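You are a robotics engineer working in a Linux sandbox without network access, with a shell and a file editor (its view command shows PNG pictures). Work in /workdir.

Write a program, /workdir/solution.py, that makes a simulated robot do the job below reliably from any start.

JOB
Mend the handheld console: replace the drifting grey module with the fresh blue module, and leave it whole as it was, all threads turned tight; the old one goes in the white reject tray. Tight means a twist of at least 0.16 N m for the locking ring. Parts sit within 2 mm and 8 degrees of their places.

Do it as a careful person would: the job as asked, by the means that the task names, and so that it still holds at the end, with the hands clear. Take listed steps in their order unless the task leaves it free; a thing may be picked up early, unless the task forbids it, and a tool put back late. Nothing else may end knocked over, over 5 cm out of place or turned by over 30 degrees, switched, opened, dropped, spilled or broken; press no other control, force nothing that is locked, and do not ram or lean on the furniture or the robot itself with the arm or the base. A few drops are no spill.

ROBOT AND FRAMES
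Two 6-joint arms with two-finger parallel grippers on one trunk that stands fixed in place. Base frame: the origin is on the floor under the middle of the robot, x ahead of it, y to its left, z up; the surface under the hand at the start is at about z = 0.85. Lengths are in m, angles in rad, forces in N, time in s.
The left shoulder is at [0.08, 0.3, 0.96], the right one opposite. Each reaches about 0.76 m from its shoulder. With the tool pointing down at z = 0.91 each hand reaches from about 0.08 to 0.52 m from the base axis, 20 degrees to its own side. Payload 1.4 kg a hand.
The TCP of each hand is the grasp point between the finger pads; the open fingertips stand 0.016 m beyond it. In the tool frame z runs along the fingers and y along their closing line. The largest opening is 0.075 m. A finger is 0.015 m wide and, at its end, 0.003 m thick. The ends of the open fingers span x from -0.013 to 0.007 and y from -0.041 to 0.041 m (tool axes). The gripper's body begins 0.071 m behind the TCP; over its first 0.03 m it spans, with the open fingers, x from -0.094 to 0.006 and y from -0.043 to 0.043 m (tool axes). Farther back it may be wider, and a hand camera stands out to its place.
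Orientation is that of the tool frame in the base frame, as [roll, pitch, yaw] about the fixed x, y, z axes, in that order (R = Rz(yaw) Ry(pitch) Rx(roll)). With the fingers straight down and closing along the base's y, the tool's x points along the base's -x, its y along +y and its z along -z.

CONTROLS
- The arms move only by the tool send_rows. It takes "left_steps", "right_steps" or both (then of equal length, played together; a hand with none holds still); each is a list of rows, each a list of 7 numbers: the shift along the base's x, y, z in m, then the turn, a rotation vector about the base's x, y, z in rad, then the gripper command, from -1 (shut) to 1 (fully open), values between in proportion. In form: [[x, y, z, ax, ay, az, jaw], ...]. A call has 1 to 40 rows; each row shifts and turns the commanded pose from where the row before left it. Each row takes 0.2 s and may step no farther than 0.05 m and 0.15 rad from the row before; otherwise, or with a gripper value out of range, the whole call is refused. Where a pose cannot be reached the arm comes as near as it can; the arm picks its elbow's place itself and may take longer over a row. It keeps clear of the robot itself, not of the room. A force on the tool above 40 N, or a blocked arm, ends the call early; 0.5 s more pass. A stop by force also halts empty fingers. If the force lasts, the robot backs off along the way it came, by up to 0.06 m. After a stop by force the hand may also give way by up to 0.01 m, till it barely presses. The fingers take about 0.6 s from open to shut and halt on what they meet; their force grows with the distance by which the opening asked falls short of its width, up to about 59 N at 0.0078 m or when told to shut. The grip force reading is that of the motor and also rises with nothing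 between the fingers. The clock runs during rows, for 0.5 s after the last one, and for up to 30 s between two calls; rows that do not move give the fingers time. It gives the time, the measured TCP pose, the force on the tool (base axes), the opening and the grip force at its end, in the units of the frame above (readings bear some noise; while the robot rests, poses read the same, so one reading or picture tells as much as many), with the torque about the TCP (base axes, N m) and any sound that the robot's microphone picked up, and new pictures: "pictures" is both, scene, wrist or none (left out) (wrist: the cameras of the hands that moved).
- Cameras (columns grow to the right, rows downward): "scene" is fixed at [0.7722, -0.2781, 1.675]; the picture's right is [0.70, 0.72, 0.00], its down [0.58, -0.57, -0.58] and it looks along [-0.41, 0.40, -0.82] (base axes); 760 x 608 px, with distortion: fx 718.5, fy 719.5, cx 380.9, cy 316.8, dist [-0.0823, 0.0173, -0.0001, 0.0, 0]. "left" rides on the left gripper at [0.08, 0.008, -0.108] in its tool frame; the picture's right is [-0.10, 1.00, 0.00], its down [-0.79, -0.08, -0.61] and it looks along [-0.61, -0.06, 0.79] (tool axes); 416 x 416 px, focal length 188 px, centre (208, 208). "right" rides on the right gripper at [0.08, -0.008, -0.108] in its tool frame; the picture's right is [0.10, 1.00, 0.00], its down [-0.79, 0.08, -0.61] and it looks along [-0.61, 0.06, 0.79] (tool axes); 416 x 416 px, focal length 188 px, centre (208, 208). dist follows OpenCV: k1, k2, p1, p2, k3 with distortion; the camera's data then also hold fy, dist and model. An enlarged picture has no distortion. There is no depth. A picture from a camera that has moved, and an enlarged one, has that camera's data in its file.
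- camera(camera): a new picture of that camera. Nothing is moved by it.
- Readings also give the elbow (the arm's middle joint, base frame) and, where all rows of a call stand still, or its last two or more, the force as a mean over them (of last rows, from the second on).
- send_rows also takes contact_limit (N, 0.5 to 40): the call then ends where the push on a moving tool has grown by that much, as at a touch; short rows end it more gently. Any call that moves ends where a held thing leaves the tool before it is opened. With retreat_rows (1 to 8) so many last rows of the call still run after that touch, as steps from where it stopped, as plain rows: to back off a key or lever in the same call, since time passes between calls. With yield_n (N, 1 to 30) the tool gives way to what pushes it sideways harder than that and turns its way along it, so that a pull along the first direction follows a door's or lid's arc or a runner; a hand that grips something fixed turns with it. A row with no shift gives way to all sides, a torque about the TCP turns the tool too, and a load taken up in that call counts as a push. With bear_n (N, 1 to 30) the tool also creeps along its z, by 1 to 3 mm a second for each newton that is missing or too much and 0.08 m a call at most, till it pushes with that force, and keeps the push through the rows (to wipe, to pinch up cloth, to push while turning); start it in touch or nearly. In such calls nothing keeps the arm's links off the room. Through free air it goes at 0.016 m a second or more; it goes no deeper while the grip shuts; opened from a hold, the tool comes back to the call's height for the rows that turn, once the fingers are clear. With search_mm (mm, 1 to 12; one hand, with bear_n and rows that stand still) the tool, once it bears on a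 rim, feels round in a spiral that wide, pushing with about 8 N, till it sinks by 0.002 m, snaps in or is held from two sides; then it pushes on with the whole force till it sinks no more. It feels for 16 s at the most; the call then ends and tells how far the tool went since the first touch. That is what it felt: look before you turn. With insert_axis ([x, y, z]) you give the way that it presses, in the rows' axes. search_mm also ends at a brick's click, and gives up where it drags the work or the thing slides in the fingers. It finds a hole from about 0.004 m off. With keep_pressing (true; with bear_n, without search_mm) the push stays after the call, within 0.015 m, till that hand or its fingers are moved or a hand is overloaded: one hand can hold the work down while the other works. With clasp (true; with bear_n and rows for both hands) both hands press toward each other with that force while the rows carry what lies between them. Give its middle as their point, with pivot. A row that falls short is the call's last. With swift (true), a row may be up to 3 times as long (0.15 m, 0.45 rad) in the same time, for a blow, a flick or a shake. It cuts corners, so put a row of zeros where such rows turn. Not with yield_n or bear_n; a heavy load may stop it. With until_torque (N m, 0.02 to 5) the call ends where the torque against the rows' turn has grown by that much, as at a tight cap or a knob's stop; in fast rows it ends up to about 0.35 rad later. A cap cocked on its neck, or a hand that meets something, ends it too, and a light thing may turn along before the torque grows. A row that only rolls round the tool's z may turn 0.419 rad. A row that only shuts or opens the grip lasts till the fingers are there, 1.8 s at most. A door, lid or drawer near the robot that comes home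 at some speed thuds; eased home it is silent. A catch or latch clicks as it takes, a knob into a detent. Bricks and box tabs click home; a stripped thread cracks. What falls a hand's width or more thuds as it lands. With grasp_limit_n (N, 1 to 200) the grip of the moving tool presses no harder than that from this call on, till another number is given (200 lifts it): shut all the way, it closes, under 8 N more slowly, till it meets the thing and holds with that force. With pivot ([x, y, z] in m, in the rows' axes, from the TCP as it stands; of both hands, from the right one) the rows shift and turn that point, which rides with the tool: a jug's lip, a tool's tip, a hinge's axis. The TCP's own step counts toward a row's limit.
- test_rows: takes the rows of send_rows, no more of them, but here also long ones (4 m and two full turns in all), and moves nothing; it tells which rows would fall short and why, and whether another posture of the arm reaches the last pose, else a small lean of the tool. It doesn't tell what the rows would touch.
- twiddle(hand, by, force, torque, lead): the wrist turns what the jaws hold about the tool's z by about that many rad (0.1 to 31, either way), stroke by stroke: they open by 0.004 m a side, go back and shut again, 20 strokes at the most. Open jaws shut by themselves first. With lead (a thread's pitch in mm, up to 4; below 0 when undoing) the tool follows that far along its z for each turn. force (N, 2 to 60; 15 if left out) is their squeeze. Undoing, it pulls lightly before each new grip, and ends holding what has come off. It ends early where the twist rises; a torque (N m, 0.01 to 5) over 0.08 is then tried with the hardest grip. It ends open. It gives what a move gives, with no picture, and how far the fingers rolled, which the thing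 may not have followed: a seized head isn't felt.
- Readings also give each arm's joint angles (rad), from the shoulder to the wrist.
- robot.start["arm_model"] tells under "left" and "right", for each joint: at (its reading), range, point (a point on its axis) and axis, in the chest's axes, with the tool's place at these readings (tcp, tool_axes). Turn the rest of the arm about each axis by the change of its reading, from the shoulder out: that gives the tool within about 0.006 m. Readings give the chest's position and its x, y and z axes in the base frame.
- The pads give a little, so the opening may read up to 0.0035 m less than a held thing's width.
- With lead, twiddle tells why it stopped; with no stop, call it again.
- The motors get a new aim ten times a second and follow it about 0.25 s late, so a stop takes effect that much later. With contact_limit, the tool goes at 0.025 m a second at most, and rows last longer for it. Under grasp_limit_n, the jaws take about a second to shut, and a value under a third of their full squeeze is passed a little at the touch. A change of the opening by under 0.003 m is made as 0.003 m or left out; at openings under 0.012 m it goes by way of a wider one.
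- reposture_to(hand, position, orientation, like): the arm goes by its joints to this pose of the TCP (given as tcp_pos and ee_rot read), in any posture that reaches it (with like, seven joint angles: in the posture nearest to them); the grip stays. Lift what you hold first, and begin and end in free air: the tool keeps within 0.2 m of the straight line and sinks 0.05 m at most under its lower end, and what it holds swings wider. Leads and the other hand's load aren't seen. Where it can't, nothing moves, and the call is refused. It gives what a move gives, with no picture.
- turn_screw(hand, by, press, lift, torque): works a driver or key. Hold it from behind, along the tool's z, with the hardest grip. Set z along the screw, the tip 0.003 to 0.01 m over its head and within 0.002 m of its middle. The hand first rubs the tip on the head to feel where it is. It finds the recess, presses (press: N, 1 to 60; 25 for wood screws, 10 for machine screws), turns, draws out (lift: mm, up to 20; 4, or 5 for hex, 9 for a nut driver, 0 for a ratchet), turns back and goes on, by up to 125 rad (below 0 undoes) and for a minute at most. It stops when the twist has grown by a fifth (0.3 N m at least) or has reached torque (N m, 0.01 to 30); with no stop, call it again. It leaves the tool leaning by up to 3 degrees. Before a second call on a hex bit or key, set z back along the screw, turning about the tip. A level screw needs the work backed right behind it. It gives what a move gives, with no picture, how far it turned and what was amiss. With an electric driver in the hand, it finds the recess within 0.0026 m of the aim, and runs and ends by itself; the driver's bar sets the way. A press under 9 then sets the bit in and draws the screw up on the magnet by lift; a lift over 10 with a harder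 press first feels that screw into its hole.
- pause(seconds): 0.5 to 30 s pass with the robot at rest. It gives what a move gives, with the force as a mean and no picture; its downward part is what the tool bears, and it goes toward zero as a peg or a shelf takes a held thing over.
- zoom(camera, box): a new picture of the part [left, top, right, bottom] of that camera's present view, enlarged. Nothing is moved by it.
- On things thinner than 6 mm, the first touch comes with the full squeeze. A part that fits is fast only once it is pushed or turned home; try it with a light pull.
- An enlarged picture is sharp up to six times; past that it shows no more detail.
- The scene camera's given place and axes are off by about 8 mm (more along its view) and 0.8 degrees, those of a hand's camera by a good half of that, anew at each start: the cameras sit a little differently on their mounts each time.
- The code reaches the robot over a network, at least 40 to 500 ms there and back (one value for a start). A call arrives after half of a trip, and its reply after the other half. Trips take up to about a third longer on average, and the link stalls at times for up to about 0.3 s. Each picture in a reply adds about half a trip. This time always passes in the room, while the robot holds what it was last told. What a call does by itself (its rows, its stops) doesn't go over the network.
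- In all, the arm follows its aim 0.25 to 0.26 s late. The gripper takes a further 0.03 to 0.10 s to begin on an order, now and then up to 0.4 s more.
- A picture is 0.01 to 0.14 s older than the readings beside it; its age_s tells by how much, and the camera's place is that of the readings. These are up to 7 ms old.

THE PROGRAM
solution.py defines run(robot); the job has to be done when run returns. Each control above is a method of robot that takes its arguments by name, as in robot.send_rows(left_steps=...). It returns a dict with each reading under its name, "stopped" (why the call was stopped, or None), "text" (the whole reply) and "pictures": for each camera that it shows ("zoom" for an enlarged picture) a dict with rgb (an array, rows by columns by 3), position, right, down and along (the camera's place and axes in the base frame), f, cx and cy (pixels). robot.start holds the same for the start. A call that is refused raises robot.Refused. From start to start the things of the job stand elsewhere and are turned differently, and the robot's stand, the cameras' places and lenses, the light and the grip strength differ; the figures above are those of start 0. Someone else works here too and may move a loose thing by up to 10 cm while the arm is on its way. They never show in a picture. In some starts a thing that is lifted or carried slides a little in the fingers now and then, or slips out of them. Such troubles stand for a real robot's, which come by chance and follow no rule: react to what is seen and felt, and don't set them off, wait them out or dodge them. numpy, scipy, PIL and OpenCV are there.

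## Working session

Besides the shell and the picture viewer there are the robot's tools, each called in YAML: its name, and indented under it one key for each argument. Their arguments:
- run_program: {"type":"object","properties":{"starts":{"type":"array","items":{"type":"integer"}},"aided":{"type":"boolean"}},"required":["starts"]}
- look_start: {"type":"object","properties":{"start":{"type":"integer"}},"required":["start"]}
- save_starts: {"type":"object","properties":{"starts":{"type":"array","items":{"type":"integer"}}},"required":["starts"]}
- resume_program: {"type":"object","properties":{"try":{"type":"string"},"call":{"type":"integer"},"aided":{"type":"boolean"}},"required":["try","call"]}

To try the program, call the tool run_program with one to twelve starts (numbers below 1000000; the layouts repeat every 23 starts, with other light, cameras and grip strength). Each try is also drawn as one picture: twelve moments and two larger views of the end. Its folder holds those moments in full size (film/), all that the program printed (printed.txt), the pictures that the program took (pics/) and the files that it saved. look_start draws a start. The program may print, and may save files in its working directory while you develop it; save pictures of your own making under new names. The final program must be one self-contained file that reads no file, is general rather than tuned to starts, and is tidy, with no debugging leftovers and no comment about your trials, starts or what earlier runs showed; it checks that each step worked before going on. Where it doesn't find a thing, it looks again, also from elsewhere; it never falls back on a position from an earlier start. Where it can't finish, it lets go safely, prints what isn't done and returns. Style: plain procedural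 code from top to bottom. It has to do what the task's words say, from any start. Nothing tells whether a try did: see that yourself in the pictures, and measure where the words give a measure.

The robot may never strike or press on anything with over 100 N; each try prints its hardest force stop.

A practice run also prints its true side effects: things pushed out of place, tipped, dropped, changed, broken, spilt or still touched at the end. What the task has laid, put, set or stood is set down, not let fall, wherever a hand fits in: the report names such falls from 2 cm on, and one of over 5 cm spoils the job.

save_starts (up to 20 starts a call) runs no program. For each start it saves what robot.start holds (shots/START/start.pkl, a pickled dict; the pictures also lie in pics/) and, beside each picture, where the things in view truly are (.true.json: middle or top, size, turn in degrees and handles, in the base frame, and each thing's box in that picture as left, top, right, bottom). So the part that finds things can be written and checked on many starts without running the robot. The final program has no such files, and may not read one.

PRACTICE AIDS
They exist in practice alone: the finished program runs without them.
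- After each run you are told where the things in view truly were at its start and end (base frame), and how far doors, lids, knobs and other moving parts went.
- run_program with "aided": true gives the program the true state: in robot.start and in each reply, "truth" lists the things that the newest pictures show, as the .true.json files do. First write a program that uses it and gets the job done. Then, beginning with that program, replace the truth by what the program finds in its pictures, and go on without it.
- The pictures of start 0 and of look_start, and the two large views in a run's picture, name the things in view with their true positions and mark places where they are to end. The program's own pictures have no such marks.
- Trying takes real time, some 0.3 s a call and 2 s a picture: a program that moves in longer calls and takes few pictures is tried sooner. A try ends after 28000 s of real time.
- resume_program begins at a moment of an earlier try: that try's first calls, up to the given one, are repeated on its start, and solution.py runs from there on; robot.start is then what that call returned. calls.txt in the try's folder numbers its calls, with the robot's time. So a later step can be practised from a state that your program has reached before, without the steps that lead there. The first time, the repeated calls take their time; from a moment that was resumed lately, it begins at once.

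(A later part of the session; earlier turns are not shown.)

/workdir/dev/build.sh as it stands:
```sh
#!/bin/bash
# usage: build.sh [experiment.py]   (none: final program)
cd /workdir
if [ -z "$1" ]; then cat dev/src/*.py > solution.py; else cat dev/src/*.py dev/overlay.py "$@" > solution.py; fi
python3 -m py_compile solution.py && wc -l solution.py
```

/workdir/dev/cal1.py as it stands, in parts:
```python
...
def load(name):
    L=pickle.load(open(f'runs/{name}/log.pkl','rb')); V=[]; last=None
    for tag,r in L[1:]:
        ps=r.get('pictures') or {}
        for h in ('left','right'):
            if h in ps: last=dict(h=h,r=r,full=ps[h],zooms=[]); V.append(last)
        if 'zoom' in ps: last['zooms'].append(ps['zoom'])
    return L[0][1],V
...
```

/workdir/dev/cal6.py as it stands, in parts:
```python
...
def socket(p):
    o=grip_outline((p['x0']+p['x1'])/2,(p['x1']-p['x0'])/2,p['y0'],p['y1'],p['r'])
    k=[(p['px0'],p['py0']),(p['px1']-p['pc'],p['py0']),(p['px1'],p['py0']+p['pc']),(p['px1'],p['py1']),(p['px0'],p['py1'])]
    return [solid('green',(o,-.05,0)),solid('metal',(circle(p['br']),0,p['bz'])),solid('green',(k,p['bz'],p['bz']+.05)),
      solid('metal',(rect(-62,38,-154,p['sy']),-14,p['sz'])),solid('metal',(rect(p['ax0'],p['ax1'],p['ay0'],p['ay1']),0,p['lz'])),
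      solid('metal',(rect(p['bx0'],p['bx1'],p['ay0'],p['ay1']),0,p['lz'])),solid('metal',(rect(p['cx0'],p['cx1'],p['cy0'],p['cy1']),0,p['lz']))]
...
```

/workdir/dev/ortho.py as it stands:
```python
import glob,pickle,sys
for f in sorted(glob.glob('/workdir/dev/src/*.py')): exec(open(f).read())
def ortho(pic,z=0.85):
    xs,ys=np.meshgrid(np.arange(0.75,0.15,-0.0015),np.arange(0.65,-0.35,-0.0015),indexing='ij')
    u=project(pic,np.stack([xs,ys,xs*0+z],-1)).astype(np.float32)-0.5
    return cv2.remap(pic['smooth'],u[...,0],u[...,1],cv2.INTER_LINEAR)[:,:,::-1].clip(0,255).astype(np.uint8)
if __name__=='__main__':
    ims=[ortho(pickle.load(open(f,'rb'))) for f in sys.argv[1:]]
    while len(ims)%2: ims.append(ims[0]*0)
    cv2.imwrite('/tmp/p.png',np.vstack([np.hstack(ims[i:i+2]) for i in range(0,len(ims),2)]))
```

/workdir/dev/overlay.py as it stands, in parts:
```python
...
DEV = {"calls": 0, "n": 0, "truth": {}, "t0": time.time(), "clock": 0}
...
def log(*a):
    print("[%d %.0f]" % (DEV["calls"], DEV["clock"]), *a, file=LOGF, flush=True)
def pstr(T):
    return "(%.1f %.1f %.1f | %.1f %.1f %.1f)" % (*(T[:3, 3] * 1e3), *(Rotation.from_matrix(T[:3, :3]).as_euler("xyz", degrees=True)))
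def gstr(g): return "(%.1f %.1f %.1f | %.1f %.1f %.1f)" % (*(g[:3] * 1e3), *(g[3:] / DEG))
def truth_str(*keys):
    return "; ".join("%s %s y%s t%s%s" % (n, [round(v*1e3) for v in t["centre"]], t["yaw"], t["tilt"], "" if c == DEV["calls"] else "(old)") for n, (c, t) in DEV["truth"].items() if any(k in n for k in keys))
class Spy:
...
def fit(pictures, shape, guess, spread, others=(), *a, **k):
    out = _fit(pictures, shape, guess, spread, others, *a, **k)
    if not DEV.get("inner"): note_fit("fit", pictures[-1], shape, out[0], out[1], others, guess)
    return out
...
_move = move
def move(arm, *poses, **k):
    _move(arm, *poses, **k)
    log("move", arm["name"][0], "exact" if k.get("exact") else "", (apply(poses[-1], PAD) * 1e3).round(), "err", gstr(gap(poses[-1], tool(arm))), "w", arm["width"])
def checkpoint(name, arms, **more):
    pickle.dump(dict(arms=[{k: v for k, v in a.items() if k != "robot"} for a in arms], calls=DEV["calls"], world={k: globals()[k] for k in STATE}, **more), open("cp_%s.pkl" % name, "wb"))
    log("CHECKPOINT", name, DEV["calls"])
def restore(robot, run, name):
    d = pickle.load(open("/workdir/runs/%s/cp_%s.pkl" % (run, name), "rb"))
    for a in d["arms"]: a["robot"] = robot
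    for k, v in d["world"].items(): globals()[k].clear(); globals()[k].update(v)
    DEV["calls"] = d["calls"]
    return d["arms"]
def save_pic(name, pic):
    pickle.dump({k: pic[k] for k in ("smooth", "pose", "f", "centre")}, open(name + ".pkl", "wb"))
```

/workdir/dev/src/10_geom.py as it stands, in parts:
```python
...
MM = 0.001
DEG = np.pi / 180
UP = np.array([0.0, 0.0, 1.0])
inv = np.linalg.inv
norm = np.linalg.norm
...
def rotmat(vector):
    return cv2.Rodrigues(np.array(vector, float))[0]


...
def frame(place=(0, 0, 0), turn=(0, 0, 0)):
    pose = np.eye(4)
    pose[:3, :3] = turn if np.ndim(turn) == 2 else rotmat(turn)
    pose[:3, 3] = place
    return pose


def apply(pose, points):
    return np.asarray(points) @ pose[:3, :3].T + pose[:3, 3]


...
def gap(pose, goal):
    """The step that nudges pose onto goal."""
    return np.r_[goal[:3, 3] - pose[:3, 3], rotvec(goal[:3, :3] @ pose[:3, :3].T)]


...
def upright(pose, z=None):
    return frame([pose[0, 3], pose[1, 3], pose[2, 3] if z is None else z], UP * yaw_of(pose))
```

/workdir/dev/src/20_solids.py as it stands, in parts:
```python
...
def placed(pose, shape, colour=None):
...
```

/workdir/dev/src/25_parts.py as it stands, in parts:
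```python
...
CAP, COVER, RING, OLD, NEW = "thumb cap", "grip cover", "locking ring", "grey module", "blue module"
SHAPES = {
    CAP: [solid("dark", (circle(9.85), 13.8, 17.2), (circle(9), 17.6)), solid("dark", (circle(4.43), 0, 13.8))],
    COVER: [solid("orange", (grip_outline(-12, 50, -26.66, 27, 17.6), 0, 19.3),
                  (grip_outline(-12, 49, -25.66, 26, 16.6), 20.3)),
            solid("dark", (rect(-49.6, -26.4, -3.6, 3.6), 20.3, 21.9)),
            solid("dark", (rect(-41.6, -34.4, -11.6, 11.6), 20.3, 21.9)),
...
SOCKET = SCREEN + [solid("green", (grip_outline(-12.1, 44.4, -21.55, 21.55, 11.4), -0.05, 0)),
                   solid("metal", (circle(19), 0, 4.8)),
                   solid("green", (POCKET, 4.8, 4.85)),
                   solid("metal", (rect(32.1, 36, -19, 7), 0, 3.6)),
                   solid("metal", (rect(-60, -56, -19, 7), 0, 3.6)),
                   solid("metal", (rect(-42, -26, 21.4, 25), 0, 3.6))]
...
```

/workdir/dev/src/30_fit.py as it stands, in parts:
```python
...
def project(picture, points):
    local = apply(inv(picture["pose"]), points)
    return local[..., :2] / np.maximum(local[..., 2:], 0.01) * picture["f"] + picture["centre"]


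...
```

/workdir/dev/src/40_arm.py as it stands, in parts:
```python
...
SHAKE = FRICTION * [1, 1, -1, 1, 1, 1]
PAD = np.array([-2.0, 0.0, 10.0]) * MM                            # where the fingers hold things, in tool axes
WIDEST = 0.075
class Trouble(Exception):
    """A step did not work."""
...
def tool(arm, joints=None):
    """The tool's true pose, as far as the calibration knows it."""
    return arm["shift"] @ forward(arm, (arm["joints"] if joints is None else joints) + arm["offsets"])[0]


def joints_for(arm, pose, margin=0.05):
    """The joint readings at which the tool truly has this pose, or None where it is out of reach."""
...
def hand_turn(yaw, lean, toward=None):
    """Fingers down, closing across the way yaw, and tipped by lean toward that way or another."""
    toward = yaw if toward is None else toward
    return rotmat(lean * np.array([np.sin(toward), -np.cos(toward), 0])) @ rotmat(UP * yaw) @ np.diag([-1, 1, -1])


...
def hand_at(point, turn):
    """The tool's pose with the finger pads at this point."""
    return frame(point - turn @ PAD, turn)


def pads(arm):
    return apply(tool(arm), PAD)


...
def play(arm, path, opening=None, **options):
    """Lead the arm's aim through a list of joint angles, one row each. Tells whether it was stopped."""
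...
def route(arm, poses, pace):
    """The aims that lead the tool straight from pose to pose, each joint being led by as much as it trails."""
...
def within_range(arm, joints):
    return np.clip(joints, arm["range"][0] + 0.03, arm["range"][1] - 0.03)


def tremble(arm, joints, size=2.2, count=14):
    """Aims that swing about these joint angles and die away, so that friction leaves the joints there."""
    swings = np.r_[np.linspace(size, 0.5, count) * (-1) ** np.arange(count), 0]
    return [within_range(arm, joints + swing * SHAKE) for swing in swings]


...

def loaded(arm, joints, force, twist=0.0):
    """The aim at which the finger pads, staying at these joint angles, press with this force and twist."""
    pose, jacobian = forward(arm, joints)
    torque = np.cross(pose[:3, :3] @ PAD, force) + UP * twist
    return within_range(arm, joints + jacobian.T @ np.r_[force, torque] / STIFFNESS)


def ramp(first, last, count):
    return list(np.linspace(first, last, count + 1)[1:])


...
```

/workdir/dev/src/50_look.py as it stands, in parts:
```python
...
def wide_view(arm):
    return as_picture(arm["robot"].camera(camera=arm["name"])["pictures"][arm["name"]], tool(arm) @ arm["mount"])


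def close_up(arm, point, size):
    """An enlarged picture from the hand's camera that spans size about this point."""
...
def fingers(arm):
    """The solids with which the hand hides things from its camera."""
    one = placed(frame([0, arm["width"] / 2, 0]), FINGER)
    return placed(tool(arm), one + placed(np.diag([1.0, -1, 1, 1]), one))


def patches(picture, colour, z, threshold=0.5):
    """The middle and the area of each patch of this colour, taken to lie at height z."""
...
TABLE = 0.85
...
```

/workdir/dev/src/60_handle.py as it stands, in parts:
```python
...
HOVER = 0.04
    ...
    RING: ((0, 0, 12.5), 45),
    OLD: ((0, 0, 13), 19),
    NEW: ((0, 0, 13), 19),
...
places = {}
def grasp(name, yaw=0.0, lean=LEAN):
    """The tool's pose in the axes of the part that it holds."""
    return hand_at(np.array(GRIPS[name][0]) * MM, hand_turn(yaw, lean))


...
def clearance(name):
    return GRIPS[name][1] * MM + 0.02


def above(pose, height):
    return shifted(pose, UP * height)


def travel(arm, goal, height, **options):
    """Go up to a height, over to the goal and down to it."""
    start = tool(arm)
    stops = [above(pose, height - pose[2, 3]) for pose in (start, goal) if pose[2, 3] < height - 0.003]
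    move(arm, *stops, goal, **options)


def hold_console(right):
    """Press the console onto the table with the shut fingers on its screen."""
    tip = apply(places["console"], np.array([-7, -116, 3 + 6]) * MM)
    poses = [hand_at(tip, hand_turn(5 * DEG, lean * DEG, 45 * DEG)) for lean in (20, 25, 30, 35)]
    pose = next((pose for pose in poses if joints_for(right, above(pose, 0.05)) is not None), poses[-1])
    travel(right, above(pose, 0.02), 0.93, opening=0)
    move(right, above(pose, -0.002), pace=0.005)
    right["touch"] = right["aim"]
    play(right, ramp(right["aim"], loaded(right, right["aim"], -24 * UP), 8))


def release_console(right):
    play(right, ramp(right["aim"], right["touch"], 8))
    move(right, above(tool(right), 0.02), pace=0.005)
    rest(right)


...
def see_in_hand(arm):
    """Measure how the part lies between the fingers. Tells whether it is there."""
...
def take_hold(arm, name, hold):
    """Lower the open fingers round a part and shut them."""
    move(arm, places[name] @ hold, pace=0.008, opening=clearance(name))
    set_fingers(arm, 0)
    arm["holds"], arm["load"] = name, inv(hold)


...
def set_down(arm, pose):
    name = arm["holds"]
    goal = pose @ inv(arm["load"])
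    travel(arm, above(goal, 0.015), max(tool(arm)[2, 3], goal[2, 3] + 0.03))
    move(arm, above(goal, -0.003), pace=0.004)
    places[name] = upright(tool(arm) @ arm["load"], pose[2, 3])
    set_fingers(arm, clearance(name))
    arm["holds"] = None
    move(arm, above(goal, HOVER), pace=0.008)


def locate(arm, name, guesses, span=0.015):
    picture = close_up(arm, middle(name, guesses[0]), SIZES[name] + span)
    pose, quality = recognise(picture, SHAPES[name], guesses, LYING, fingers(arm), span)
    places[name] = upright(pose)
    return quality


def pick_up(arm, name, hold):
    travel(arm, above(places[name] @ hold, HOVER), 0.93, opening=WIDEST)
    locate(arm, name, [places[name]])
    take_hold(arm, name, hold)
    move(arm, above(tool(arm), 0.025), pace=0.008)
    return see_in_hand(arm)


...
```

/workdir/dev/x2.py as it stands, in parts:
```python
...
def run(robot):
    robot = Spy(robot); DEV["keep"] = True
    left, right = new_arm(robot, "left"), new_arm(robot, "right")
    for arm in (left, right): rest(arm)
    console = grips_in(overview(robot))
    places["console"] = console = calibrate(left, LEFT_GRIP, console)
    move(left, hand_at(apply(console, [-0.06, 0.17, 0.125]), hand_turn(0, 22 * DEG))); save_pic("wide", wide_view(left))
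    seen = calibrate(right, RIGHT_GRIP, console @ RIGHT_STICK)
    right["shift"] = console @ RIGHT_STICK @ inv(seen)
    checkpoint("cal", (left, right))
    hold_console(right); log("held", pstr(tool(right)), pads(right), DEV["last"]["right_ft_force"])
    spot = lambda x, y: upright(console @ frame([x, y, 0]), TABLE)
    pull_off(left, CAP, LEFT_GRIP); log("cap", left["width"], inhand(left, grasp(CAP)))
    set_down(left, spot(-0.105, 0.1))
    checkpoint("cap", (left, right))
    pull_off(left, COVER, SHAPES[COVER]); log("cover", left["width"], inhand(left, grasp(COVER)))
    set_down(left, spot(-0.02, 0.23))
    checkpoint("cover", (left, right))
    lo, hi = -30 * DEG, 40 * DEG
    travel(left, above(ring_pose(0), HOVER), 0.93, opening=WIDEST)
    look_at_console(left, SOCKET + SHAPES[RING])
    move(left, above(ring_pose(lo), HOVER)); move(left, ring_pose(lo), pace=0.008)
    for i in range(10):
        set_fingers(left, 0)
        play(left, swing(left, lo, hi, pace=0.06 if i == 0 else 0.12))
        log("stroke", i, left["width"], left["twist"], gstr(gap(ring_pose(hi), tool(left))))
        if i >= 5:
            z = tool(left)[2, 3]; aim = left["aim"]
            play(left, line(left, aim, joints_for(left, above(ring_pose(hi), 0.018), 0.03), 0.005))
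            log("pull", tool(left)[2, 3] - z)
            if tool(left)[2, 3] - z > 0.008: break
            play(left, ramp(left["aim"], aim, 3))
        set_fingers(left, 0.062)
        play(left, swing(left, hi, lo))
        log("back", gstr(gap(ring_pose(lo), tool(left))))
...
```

```bash
cd /workdir
python3 - <<'E'
p='dev/src/60_handle.py'; s=open(p).read()
s=s.replace("hand_turn(5 * DEG, lean * DEG, 45 * DEG)) for lean in (20, 25, 30, 35)]","hand_turn(-10 * DEG, lean * DEG, 65 * DEG)) for lean in (25, 29, 33, 37)]")
s=s.replace("joints_for(right, above(pose, 0.05))","joints_for(right, above(pose, 0.055))")
open(p,'w').write(s)
p='dev/x2.py'; s=open(p).read()
a=s.index('    left, right = new_arm'); b=s.index('    hold_console(right)')
open('dev/x2_head.txt','w').write(s[a:b])
s=s[:a]+'    left, right = restore(robot, "020_start0", "cal"); console = places["console"]\n'+s[b:]
s=s.replace("lo, hi = -30 * DEG, 40 * DEG","lo, hi = -55 * DEG, 35 * DEG").replace("if i >= 5","if i >= 4")
open(p,'w').write(s)
E
dev/build.sh dev/x2.py; cat > dev/fm.py <<'E'
import sys,cv2,numpy as np,glob
run=sys.argv[1]; ids=sys.argv[2:]
fs=sorted(glob.glob(f'/workdir/runs/{run}/fits/*.jpg'))
if len(ids)==1 and ':' in ids[0]:
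    a,b=ids[0].split(':'); fs=fs[int(a or 0):int(b) if b else None]
elif ids: fs=[f'/workdir/runs/{run}/fits/{int(i):03d}.jpg' for i in ids]
ims=[cv2.resize(cv2.imread(f),(416,416)) for f in fs]
cols=min(4,len(ims))
while len(ims)%cols: ims.append(ims[0]*0)
im=np.vstack([np.hstack(ims[i:i+cols]) for i in range(0,len(ims),cols)])
if len(ims)>8: im=cv2.resize(im,None,fx=.75,fy=.75,interpolation=cv2.INTER_AREA)
cv2.imwrite('/tmp/p.png',im)
E
```

```text
917 solution.py
```

resume_program:
  try: "020_start0"
  call: 27
  aided: true

```text
start 0: the program ran to its end; ended at 165 s after 60 calls; force stops 0; side effects: handheld is still touched; handheld worn is still touched; picture: runs/023_start0/film.png
truly, at the start (base frame, m): fresh blue module middle [0.521, 0.292, 0.861], turned 77.0 degrees; console grip cover middle [0.42, 0.111, 0.874], turned -90.0 degrees; console thumb cap middle [0.432, 0.111, 0.887], turned -90.0 degrees; white reject tray top [0.41, -0.185, 0.854], turned -90.0 degrees; spares tray middle [0.41, 0.225, 0.853], turned -90.0 degrees; white reject tray middle [0.41, -0.185, 0.853], turned -90.0 degrees; rubber stamp middle [0.615, 0.335, 0.889], turned -90.0 degrees; board brush middle [0.595, -0.2, 0.867], turned -10.0 degrees; repair ticket middle [0.587, 0.45, 0.85], turned -90.0 degrees; sponge middle [0.6, 0.17, 0.866]; handheld console middle [0.42, 0.02, 0.873], turned -90.0 degrees; ink pad middle [0.7, 0.445, 0.858], turned -90.0 degrees; flux-stained main board middle [0.613, -0.05, 0.854], turned -90.0 degrees; scrap tray middle [0.72, 0.25, 0.867], turned -90.0 degrees; worn joystick module middle [0.723, 0.272, 0.863], turned -90.0 degrees; new joystick module middle [0.696, 0.16, 0.863], turned -90.0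 degrees
truly, at the end (base frame, m): fresh blue module middle [0.521, 0.292, 0.861], turned 77.0 degrees; locking ring middle [0.403, 0.427, 0.858], turned -31.0 degrees; console grip cover middle [0.401, 0.338, 0.86], turned -90.0 degrees; console thumb cap middle [0.326, 0.211, 0.859], turned -90.0 degrees; drifting grey module middle [0.432, 0.11, 0.898], turned -90.0 degrees; white reject tray top [0.41, -0.185, 0.854], turned -90.0 degrees; handheld console middle [0.42, 0.021, 0.873], turned -90.0 degrees; spares tray middle [0.41, 0.225, 0.853], turned -90.0 degrees; white reject tray middle [0.41, -0.185, 0.853], turned -90.0 degrees; sponge middle [0.6, 0.17, 0.866]; flux-stained main board middle [0.613, -0.05, 0.854], turned -90.0 degrees; board tray middle [0.655, -0.05, 0.856], turned -90.0 degrees; board brush middle [0.595, -0.2, 0.867], turned -10.0 degrees; new joystick module middle [0.696, 0.122, 0.863], turned -90.0 degrees; new joystick module middle [0.696, 0.084, 0.863], turned -90.0 degrees; unsoldered main board middle [0.701, -0.05, 0.854], turned -90.0 degrees
done 201.77871966362
```

```bash
cd /workdir; grep -v "move " runs/023_start0/log.txt | cut -c1-250; python3 dev/fm.py 023_start0
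```

```text
[30 50] held (411.0 -13.0 877.1 | 157.4 5.4 168.8) [ 0.4146 -0.0098  0.8681] [-0.5, -1.0, 23.9]
[32 52]   rec#1 LEFT_GRIP q=0.99 (426.8 112.4 863.4 | 0.1 0.1 -0.2) d(0.4 -0.1 -0.6 | 0.1 0.1 -0.1)
[35 58]    >> None heard: pop
[36 58]   fit#2 thumbcap q=0.98 (425.8 113.2 904.7 | 0.5 -1.5 -0.1) d(0.8 -1.0 2.2 | -0.4 -2.4 0.1)
[36 58] cap 0.0186 (0.8 -0.9 2.2 | -0.4 -2.4 0.1)
[40 66] CHECKPOINT cap 40
[42 69]   rec#3 gripcover q=1.00 (427.0 112.7 863.5 | 0.2 0.1 -0.1) d(0.3 0.3 0.0 | 0.2 0.1 0.1)
[45 75]    >> None heard: pop
[46 75]   fit#4 gripcover q=0.99 (424.8 113.4 885.5 | 0.8 0.9 -0.1) d(-0.0 -0.9 0.5 | 0.2 -0.2 0.1)
[46 75] cover 0.053 (-0.0 -0.9 0.5 | 0.2 -0.2 0.1)
[50 84] CHECKPOINT cover 50
[52 87]   rec#5 shape9 q=0.91 (426.6 113.2 865.0 | 0.1 0.1 -0.1) d(-0.4 0.5 1.5 | 0.1 0.1 0.0)
[56 100] stroke 0 0.044 -0.05 (-0.1 0.1 1.2 | -0.1 0.5 0.3)
[58 104] back (0.8 -1.6 0.8 | -0.1 -0.0 -0.0)
[60 110] stroke 1 0.044 -0.07 (1.0 0.7 0.1 | 0.0 0.7 0.5)
[62 114] back (0.9 -1.2 -0.4 | 0.2 0.1 -0.2)
[64 120] stroke 2 0.0443 -0.07 (0.9 0.5 -0.0 | -0.1 0.6 0.6)
[66 124] back (1.2 -2.4 0.4 | 0.1 0.2 -0.2)
[68 130] stroke 3 0.0443 -0.05 (1.6 1.3 0.5 | 0.1 0.1 0.2)
[70 134] back (0.1 -2.1 -0.8 | -0.1 0.0 -0.2)
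[72 140] stroke 4 0.0443 0.0 (1.0 0.1 -0.2 | 0.7 0.5 0.2)
[73 141] pull 0.01131302508583898
[76 145]   fit#6 lockingring q=0.80 (425.4 111.3 893.3 | 0.4 -0.3 -0.9) d(-1.7 -0.9 0.2 | 0.1 -0.5 -0.9)
[76 145] ring 0.0443 (-1.7 -0.9 0.2 | 0.2 -0.5 -0.9)
[80 154] CHECKPOINT ring 80
[82 158]   rec#7 SOCKET q=0.80 (425.9 113.5 865.0 | -0.0 0.1 0.3) d(-0.7 0.3 -0.0 | -0.1 0.1 0.3)
[85 164]    >> None heard: pop
[86 164]   fit#8 greymodule q=0.91 (426.5 112.0 887.1 | 0.3 0.2 -0.4) d(-0.3 -0.0 -1.9 | -0.8 -0.6 -0.3)
[86 164] old 0.0177 (-0.2 -0.0 -1.9 | -0.8 -0.6 -0.3)
[86 164] CHECKPOINT old 86
[87 164] fresh blue module [521, 292, 861] y77.0 t0; console grip cover [401, 338, 860] y-90.0 t0; console thumb cap [326, 211, 859] y-90.0 t0; drifting grey module [432, 110, 898] y-90.0 t1; handheld console [420, 21, 873] y-90.0 t0; new joystick mo
```

View /tmp/p.png

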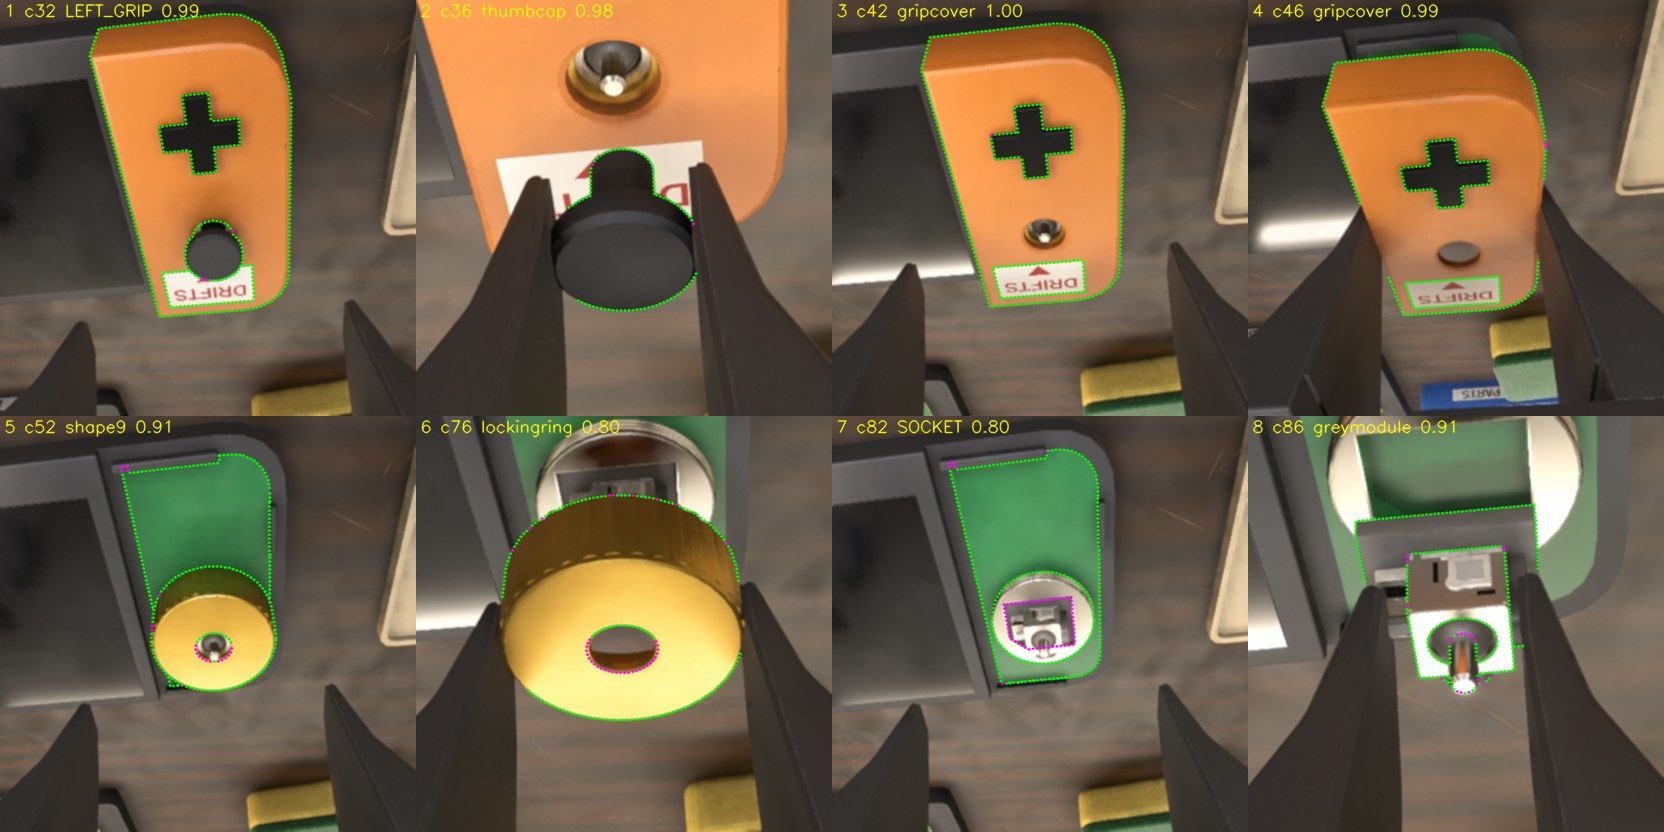

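```bash
cd /workdir
cat > /tmp/t.py <<'E'
exec(open('/workdir/dev/ortho.py').read().split("if __name__")[0])
fs=['019_start0/wide0','019_start0/wide1','019_start4/wide0','019_start4/wide1','020_start0/wide','019_start0/scene']
ims=[]
for f in fs:
    pic=pickle.load(open(f'/workdir/runs/{f}.pkl','rb'))
    xs,ys=np.meshgrid(np.arange(0.65,0.25,-0.002),np.arange(0.6,-0.1,-0.002),indexing='ij')
    u=project(pic,np.stack([xs,ys,xs*0+.85],-1)).astype(np.float32)-0.5
    top=cv2.remap(pic['smooth'],u[...,0],u[...,1],cv2.INTER_LINEAR)
    L=np.log(cv2.GaussianBlur(top,(0,0),1.5)+20)
    k=np.ones((5,5),np.uint8); busy=(cv2.dilate(L,k)-cv2.erode(L,k)).max(2)
    ims.append(np.hstack([top[:,:,::-1].clip(0,255).astype(np.uint8),cv2.applyColorMap((busy*400).clip(0,255).astype(np.uint8),cv2.COLORMAP_JET)]))
cv2.imwrite('/tmp/p.png',np.vstack([np.hstack(ims[i:i+2]) for i in range(0,len(ims),2)]))
E
python3 /tmp/t.py
```

```text
(no output)
```

View /tmp/p.png

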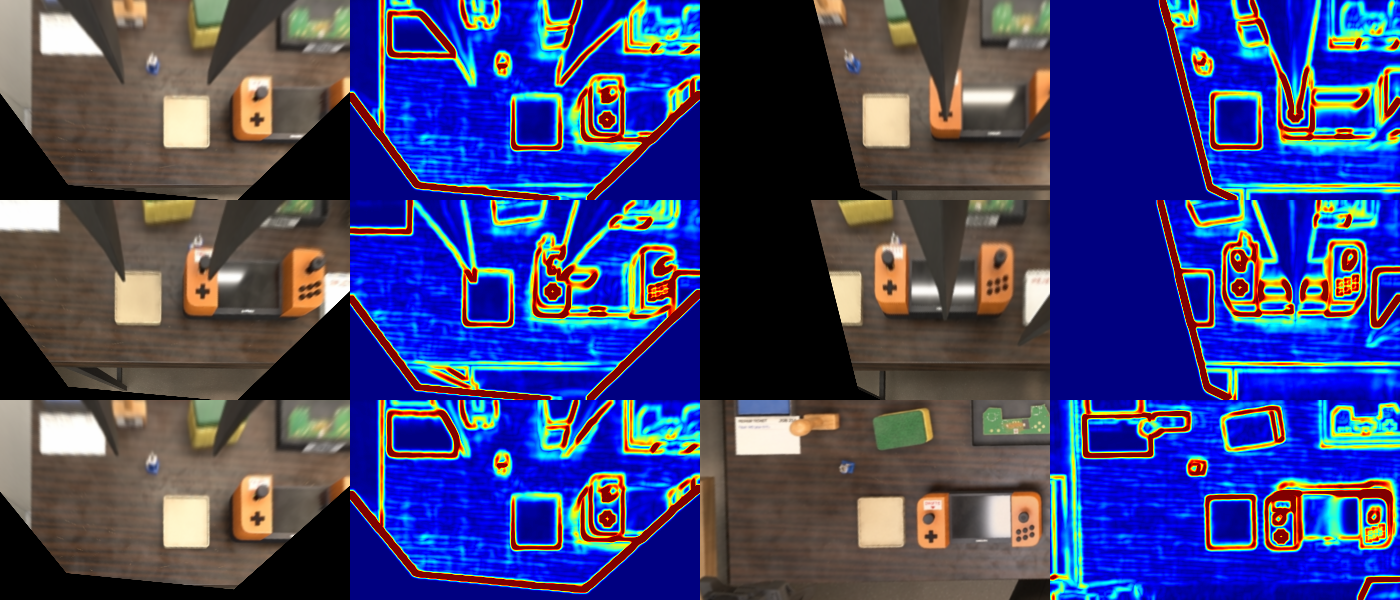

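```bash
cd /workdir; cat > dev/src/65_fetch.py <<'E'
def can_hold(arm, hold, poses):
    return all(joints_for(arm, above(pose @ hold, rise), 0.045) is not None for pose in poses for rise in (0, HOVER))


def survey(arm, point):
    """A wide picture of the table about this point."""
    side = 1 if arm["name"] == "left" else -1
    for back, lean in ((0.03, 22), (0.05, 26), (0.08, 30), (0.12, 34), (0.2, 40)):
        out = point[:2] - [0.08, 0.3 * side]
        yaw = np.arctan2(out[1], out[0]) / 2
        pose = hand_at(np.r_[point[:2] - back * out / norm(out), 0.985], hand_turn(yaw, lean * DEG))
        if joints_for(arm, pose) is not None:
            travel(arm, pose, 0.93, opening=WIDEST)
            break
    return wide_view(arm)


def bare_spots(picture, wish, room):
    """Places on the table, nearest to wish first, that have this much room about them along x and y (console axes)."""
    step, console = 0.002, upright(places["console"], TABLE)
    xs, ys = np.meshgrid(np.arange(-0.14, 0.14, step), np.arange(-0.3, 0.42, step), indexing="ij")
    points = apply(console, np.stack([xs, ys, 0 * xs], -1))
    pixels = project(picture, points).astype(np.float32) - 0.5
    top = np.log(cv2.GaussianBlur(cv2.remap(picture["smooth"], pixels, None, cv2.INTER_LINEAR), (0, 0), 1.5) + 20)
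    taken = (cv2.morphologyEx(top, cv2.MORPH_GRADIENT, np.ones((5, 5))).max(2) > 0.35) | (top.max(2) < 3.1)
    taken |= (np.abs(xs + 0.012) < 0.052) & (np.abs(ys + 0.091) < 0.12)
    size = np.ones(2 * np.round(np.array(room) / step).astype(int) + 1, np.float32)
    crowding = cv2.filter2D(cv2.copyMakeBorder(taken[1:-1, 1:-1].astype(np.float32), 1, 1, 1, 1, cv2.BORDER_CONSTANT, value=1),
                            -1, size, borderType=cv2.BORDER_REPLICATE)
    cost = (np.hypot(xs - wish[0], ys - wish[1]) + 0.01 * crowding)[::4, ::4]
    return [frame(points[::4, ::4].reshape(-1, 3)[index], console[:3, :3]) for index in np.argsort(cost, None)[:150]]


def examine(arm, name, spot):
    """Look closely for a part about this spot, however it is turned."""
    side = 1 if arm["name"] == "left" else -1
    bearing = np.arctan2(spot[1] - 0.3 * side, spot[0] - 0.08)
    poses = [hand_at(np.r_[spot[:2], TABLE + 0.07], hand_turn(bearing, lean * DEG)) for lean in (14, 20, 26, 32, 40)]
    pose = next((pose for pose in poses if joints_for(arm, pose) is not None), None)
    if pose is None:
        return 0
    travel(arm, pose, 0.93, opening=WIDEST)
    return locate(arm, name, [frame(np.r_[spot[:2], TABLE], UP * turn * DEG) for turn in range(0, 360, 12)], 0.035)


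def fetch_module(arm):
    """Take the fresh module in the hold that fits the socket. Where the hand cannot, it first turns it on the table."""
    if not can_hold(arm, grasp(NEW), [places[NEW]]):
        spot = next(spot for spot in bare_spots(survey(arm, apply(places["console"], [0, 0.17, 0])), (-0.06, 0.2), (0.035, 0.035)))
        plans = ((grasp(NEW, yaw * DEG, lean * DEG), spot @ frame(turn=UP * turn * DEG))
                 for turn in (0, -30, 30, -60, 60, -80, 80) for lean in (14, 20, 26) for yaw in (0, 180, 90, -90))
        hold, goal = next((hold, goal) for hold, goal in plans
                          if can_hold(arm, hold, [places[NEW], goal]) and can_hold(arm, grasp(NEW), [goal]))
        pick_up(arm, NEW, hold)
        set_down(arm, goal)
    return pick_up(arm, NEW, grasp(NEW))

E
cat > dev/x4.py <<'E'
STATE = ["places"]
def snap(arm): arm["robot"].camera(camera="scene")
def inhand(arm, hold): return gstr(gap(np.eye(4), hold @ arm["load"]))
def run(robot):
    robot = Spy(robot); DEV["keep"] = True
    left, right = restore(robot, "023_start0", "old"); console = places["console"]
    release_console(right)
    set_down(left, upright(console @ frame([-0.1, -0.1, 0]), TABLE))
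    pic = survey(left, apply(console, [0, 0.17, 0])); save_pic("wide", pic)
    blobs = patches(pic, "blue", TABLE + 0.005, 0.4); log(blobs)
    spot = [m for m, s in blobs if 0.01 < s[1] < 0.05 and m[0] < 0.62][0]
    examine(left, NEW, spot); log(truth_str("blue"))
    fetch_module(left); log("new", left["width"], inhand(left, grasp(NEW)), truth_str("blue"))
    hold_console(right)
    travel(left, above(console @ inv(left["load"]), 0.03), 0.91)
    checkpoint("new", (left, right))
    snap(left); log(truth_str("console", "blue", "grey", "ring"))
    print("done", time.time() - DEV["t0"])
E
dev/build.sh dev/x4.py
```

```text
951 solution.py
```

resume_program:
  try: "023_start0"
  call: 86
  aided: true

```text
start 0: the program ran to its end; ended at 234 s after 35 calls; force stops 0; side effects: handheld is still touched; handheld new is still touched; picture: runs/024_start0/film.png
truly, at the start (base frame, m): fresh blue module middle [0.521, 0.292, 0.861], turned 77.0 degrees; console grip cover middle [0.42, 0.111, 0.874], turned -90.0 degrees; console thumb cap middle [0.432, 0.111, 0.887], turned -90.0 degrees; white reject tray top [0.41, -0.185, 0.854], turned -90.0 degrees; spares tray middle [0.41, 0.225, 0.853], turned -90.0 degrees; white reject tray middle [0.41, -0.185, 0.853], turned -90.0 degrees; rubber stamp middle [0.615, 0.335, 0.889], turned -90.0 degrees; board brush middle [0.595, -0.2, 0.867], turned -10.0 degrees; repair ticket middle [0.587, 0.45, 0.85], turned -90.0 degrees; sponge middle [0.6, 0.17, 0.866]; handheld console middle [0.42, 0.02, 0.873], turned -90.0 degrees; ink pad middle [0.7, 0.445, 0.858], turned -90.0 degrees; flux-stained main board middle [0.613, -0.05, 0.854], turned -90.0 degrees; scrap tray middle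 [0.72, 0.25, 0.867], turned -90.0 degrees; worn joystick module middle [0.723, 0.272, 0.863], turned -90.0 degrees; new joystick module middle [0.696, 0.16, 0.863], turned -90.0 degrees
truly, at the end (base frame, m): fresh blue module middle [0.432, 0.11, 0.909], turned -90.0 degrees; locking ring middle [0.403, 0.427, 0.858], turned -31.0 degrees; console grip cover middle [0.401, 0.338, 0.86], turned -90.0 degrees; console thumb cap middle [0.326, 0.211, 0.859], turned -90.0 degrees; drifting grey module middle [0.332, 0.009, 0.861], turned -89.0 degrees; white reject tray top [0.41, -0.185, 0.854], turned -90.0 degrees; handheld console middle [0.42, 0.021, 0.873], turned -90.0 degrees; spares tray middle [0.41, 0.225, 0.853], turned -90.0 degrees; white reject tray middle [0.41, -0.185, 0.853], turned -90.0 degrees; sponge middle [0.6, 0.17, 0.866]; flux-stained main board middle [0.613, -0.05, 0.854], turned -90.0 degrees; board tray middle [0.655, -0.05, 0.856], turned -90.0 degrees; board brush middle [0.595, -0.2, 0.867], turned -10.0 degrees; new joystick module middle [0.696, 0.122, 0.863], turned -90.0 degrees; new joystick module middle [0.696, 0.084, 0.863], turned -90.0 degrees; unsoldered main board middle [0.701, -0.05, 0.854], turned -90.0 degrees
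done 262.5219192504883
```

```bash
cd /workdir; cat runs/024_start0/log.txt | cut -c1-250; python3 dev/fm.py 024_start0
```

```text
[88 168] move r  [419.  -5. 896.] err (-0.0 -0.1 -0.7 | -0.1 0.1 0.1) w 0.0
[89 172] move r  [ 360. -300.  960.] err (1.3 0.6 1.4 | 0.2 -0.0 0.3) w 0.0
[90 174] move l  [327.  13. 880.] err (0.6 -1.8 1.4 | 0.1 -0.1 -0.2) w 0.0177
[91 176] move l  [327.  13. 862.] err (0.9 -2.0 3.5 | 0.4 0.1 -0.2) w 0.0177
[93 180] move l  [327.  13. 905.] err (1.8 -3.0 0.1 | 0.2 -0.0 -0.3) w 0.0387
[94 183] move l  [395. 285. 985.] err (-2.1 -2.6 0.2 | 0.2 0.0 -0.0) w 0.0747
[95 183] [(array([ 0.8967, -0.5575,  0.855 ]), array([0.014 , 0.0589])), (array([ 0.7985, -0.4508,  0.855 ]), array([0.0024, 0.027 ])), (array([0.7345, 0.1524, 0.855 ]), array([0.0691, 0.1222])), (array([0.6696, 0.4602, 0.855 ]), array([0.0488, 0.084
[96 185] move l  [507. 293. 920.] err (0.3 -3.0 3.6 | 0.2 -0.4 -0.1) w 0.0747
[97 185]   rec#1 bluemodule q=0.92 (516.1 295.1 849.0 | -0.6 -0.2 167.4) d(9.0 2.4 -1.0 | 0.2 -0.9 167.4)
[97 185] fresh blue module [521, 292, 861] y77.0 t0
[98 188] move l  [395. 285. 985.] err (1.3 -2.5 1.2 | 0.2 -0.0 -0.2) w 0.0747
[100 193] move l  [516. 295. 902.] err (-0.4 -2.9 -1.9 | -0.1 0.4 -0.2) w 0.0747
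[101 193]   rec#2 bluemodule q=0.88 (513.4 294.1 848.7 | -0.7 0.2 167.1) d(-2.7 -1.0 -0.3 | 0.6 -0.3 -0.3)
[102 195] move l  [513. 294. 862.] err (-0.2 -2.3 -2.0 | 0.0 0.3 -0.1) w 0.0387
[104 198] move l  [513. 292. 885.] err (0.1 -1.7 -0.2 | 0.1 -0.0 -0.1) w 0.0195
[105 198]   fit#3 bluemodule q=0.79 (512.0 291.2 873.8 | -1.0 1.3 166.9) d(-0.6 1.1 2.4 | 0.7 -2.1 0.2)
[107 209] move l  [404. 230. 876.] err (0.3 -3.0 2.5 | -0.0 0.5 -0.1) w 0.0195
[108 211] move l  [404. 230. 858.] err (0.5 -2.5 4.8 | 0.0 0.4 -0.4) w 0.0195
[110 214] move l  [404. 230. 901.] err (1.6 -2.5 2.7 | -0.0 -0.0 0.0) w 0.0384
[111 218] move l  [406. 227. 903.] err (3.5 -3.2 3.4 | 0.3 -0.4 0.1) w 0.0744
[112 218]   rec#4 bluemodule q=0.93 (408.6 223.5 851.2 | 0.7 -0.2 -0.2) d(2.9 -3.5 1.2 | 0.7 -0.2 -0.1)
[113 220] move l  [409. 223. 864.] err (-0.2 -1.4 0.5 | 0.2 0.3 -0.1) w 0.0384
[115 223] move l  [408. 222. 890.] err (0.9 -2.4 0.5 | -0.0 0.1 -0.3) w 0.018
[116 223]   fit#5 bluemodule q=0.85 (409.4 219.7 877.5 | 0.4 -0.6 -0.8) d(0.3 0.1 0.5 | 0.2 -0.9 -0.2)
[116 223] new 0.018 (0.3 0.1 0.5 | 0.2 -0.9 -0.2) fresh blue module [415, 218, 890] y-90.0 t0
[117 228] move r  [419.  -2. 894.] err (1.6 -1.4 -1.2 | -0.1 0.1 0.0) w 0.0
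[118 230] move r  [419.  -2. 872.] err (-0.8 -1.7 4.0 | 0.1 0.2 -0.0) w 0.0
[120 234] move l  [426. 113. 908.] err (2.3 -1.6 1.6 | 0.0 -0.1 -0.1) w 0.018
[120 234] CHECKPOINT new 120
[121 234] fresh blue module [432, 110, 909] y-90.0 t1; locking ring [403, 427, 858] y-31.0 t0; console grip cover [401, 338, 860] y-90.0 t0; console thumb cap [326, 211, 859] y-90.0 t0; drifting grey module [332, 9, 861] y-89.0 t0(old); handheld cons
```

View /tmp/p.png

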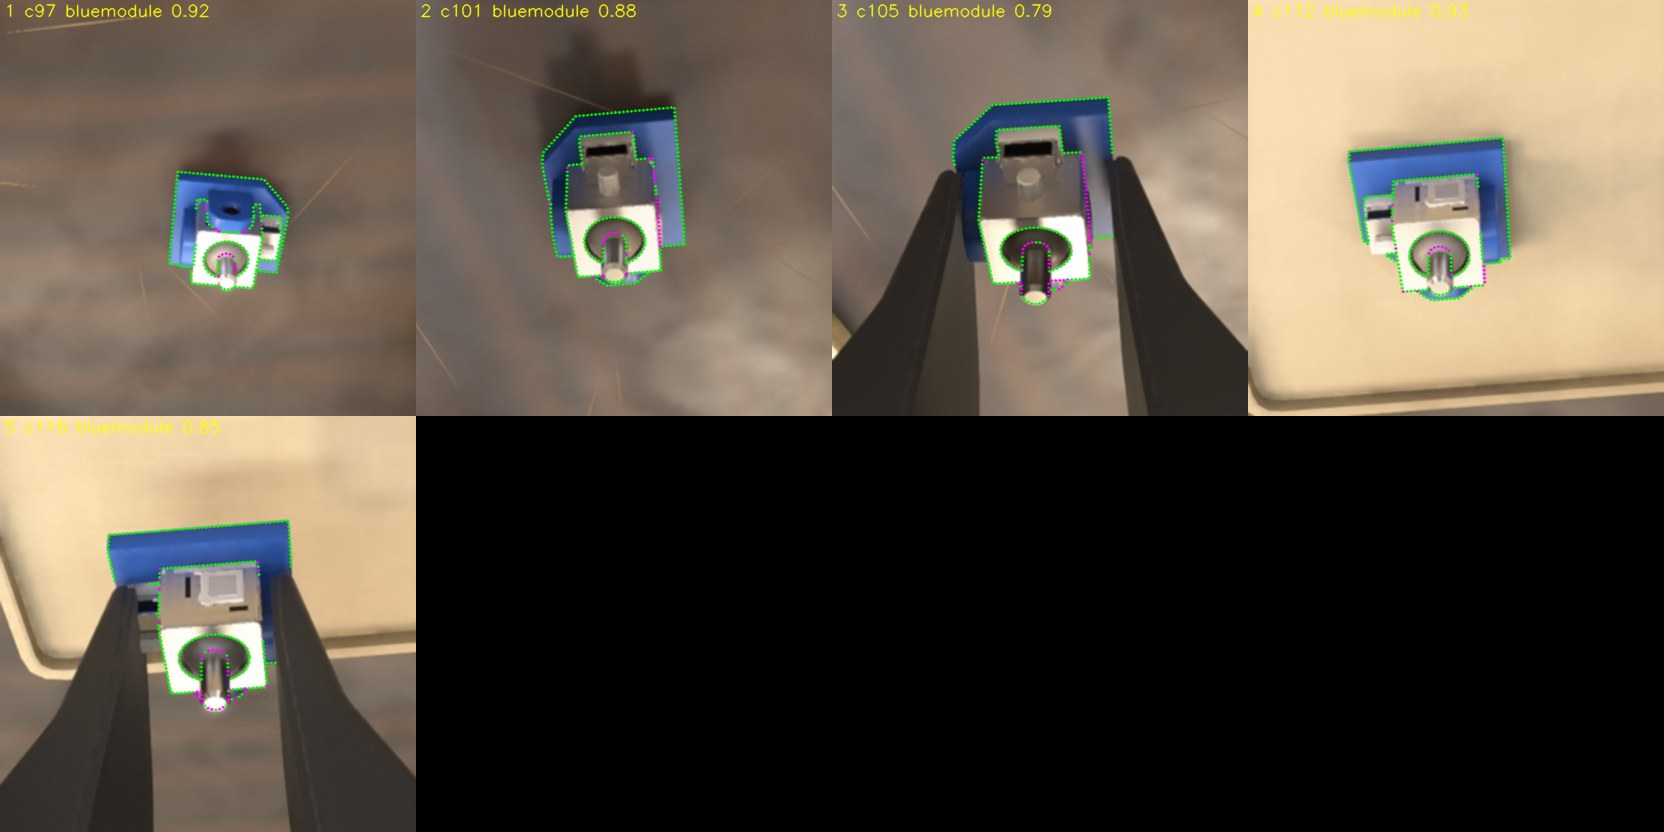

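```bash
cd /workdir
python3 - <<'E'
p='dev/src/40_arm.py'; s=open(p).read()
a=s.index("def move("); b=s.index("def loaded")
s=s[:a]+'''def lead(arm, *poses, pace=0.004, opening=None):
    """Lead the aim through poses at which the hand may be touching something."""
    path, goal = route(arm, poses, pace)
    if play(arm, path + [goal], opening):
        raise Trouble(f"the {arm['name']} arm was stopped on its way")


def move(arm, *poses, pace=0.025, within=None, opening=None):
    """Go through free air. What the arm ends off its aim is mostly drift of the aim, and is allowed for."""
    lead(arm, *poses, pace=pace, opening=opening)
    goal = arm["aim"]
    arm["aim"] = goal + 0.5 * (arm["joints"] - goal)
    for _ in range(3):
        if within is None or norm(pads(arm) - apply(poses[-1], PAD)) < within:
            break
        play(arm, tremble(arm, goal))
        arm["aim"] = goal + 0.7 * (arm["joints"] - goal)


'''+s[b:]
open(p,'w').write(s)
p='dev/src/60_handle.py'; s=open(p).read()
s=s.replace("move(right, above(pose, -0.002), pace=0.005)","lead(right, above(pose, -0.002))")
s=s.replace("move(arm, above(goal, -0.003), pace=0.004)","lead(arm, above(goal, -0.003))")
s=s.replace("pace=0.008, opening=clearance(name))","pace=0.008, within=1.5 * MM, opening=clearance(name))")
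s=s.replace("(0, 0, 13), 19","(0, 0, 13.5), 19")
open(p,'w').write(s)
p='dev/overlay.py'; s=open(p).read()
s=s.replace('"exact" if k.get("exact") else ""','"within" if k.get("within") else ""')
open(p,'w').write(s)
E
cat > dev/x5.py <<'E'
STATE = ["places"]
def sight(arm, shape=None):
    name = arm["holds"]
    q1 = see_in_hand(arm)
    guess = places["console"]
    picture = close_up(arm, apply(guess, [-0.012, 0, 0]), 0.11)
    others = fingers(arm) + placed(tool(arm) @ arm["load"], SHAPES[name], "mask")
    pose, q2, _ = fit([picture], SOCKET, guess, [0.003, 0.003, 0.001, 0.01, 0.01, 0.03], others, reach=3 * MM)
    places["console"] = pose
    return inv(pose) @ tool(arm) @ arm["load"]
def rel(arm): return inv(places["console"]) @ tool(arm) @ arm["load"]
def at(arm, pose): return places["console"] @ pose @ inv(arm["load"])
def tilted(x, y, z, tilt, yaw=0):
    corner = np.array([-10.5, 11, 0]) * MM
    turn = rotmat(np.array([-tilt, -tilt, yaw]) * DEG)
    return frame(corner + np.array([x, y, z]) * MM - turn @ corner, turn)
def shaken(arm, first, last, count, size=1.6):
    a, b = (joints_for(arm, at(arm, p), 0.03) for p in (first, last))
    return [within_range(arm, q + (-1) ** i * size * SHAKE) for i, q in enumerate(ramp(a, b, count))]
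def corner(T): return (apply(T, np.array([-10.5, 11, 0]) * MM) * 1e3 - [-10.5, 11, 0]).round(1)
def run(robot):
    robot = Spy(robot); DEV["keep"] = True
    left, right = restore(robot, "024_start0", "new")
    def rep(tag, see=False):
        T = sight(left) if see else rel(left)
        log("*", tag, "corner", corner(T), pstr(T), "F", DEV["last"].get("left_ft_force"), truth_str("blue") if see else "")
    rep("start", True)
    move(left, at(left, tilted(1.8, -1.8, 9, 4.5)), pace=0.008, within=0.7 * MM)
    rep("hover", True)
    lead(left, at(left, tilted(1.8, -1.8, 1, 4.5)), pace=0.002)
    rep("down", True)
    play(left, shaken(left, tilted(1.8, -1.8, 1, 4.5), tilted(-3, 3, 0.5, 4.5), 14) + [joints_for(left, at(left, tilted(-3, 3, 0.5, 4.5)))])
    rep("slid", True)
    play(left, shaken(left, tilted(-3, 3, 0.5, 4.5), tilted(-3, 3, -4, 0), 14) + [joints_for(left, at(left, tilted(-3, 3, -4, 0)))])
    rep("flat", True)
    goal = joints_for(left, at(left, tilted(0, 0, -2, 0)))
    play(left, ramp(left["aim"], goal, 3) + ramp(goal, loaded(left, goal, -12 * UP), 10)); rep("push")
    play(left, ramp(left["aim"], goal, 6)); rep("pushed", True)
    play(left, ramp(goal, loaded(left, goal, 3 * UP), 6)); rep("pull", True)
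    print("done", time.time() - DEV["t0"])
E
dev/build.sh dev/x5.py
```

```text
983 solution.py
```

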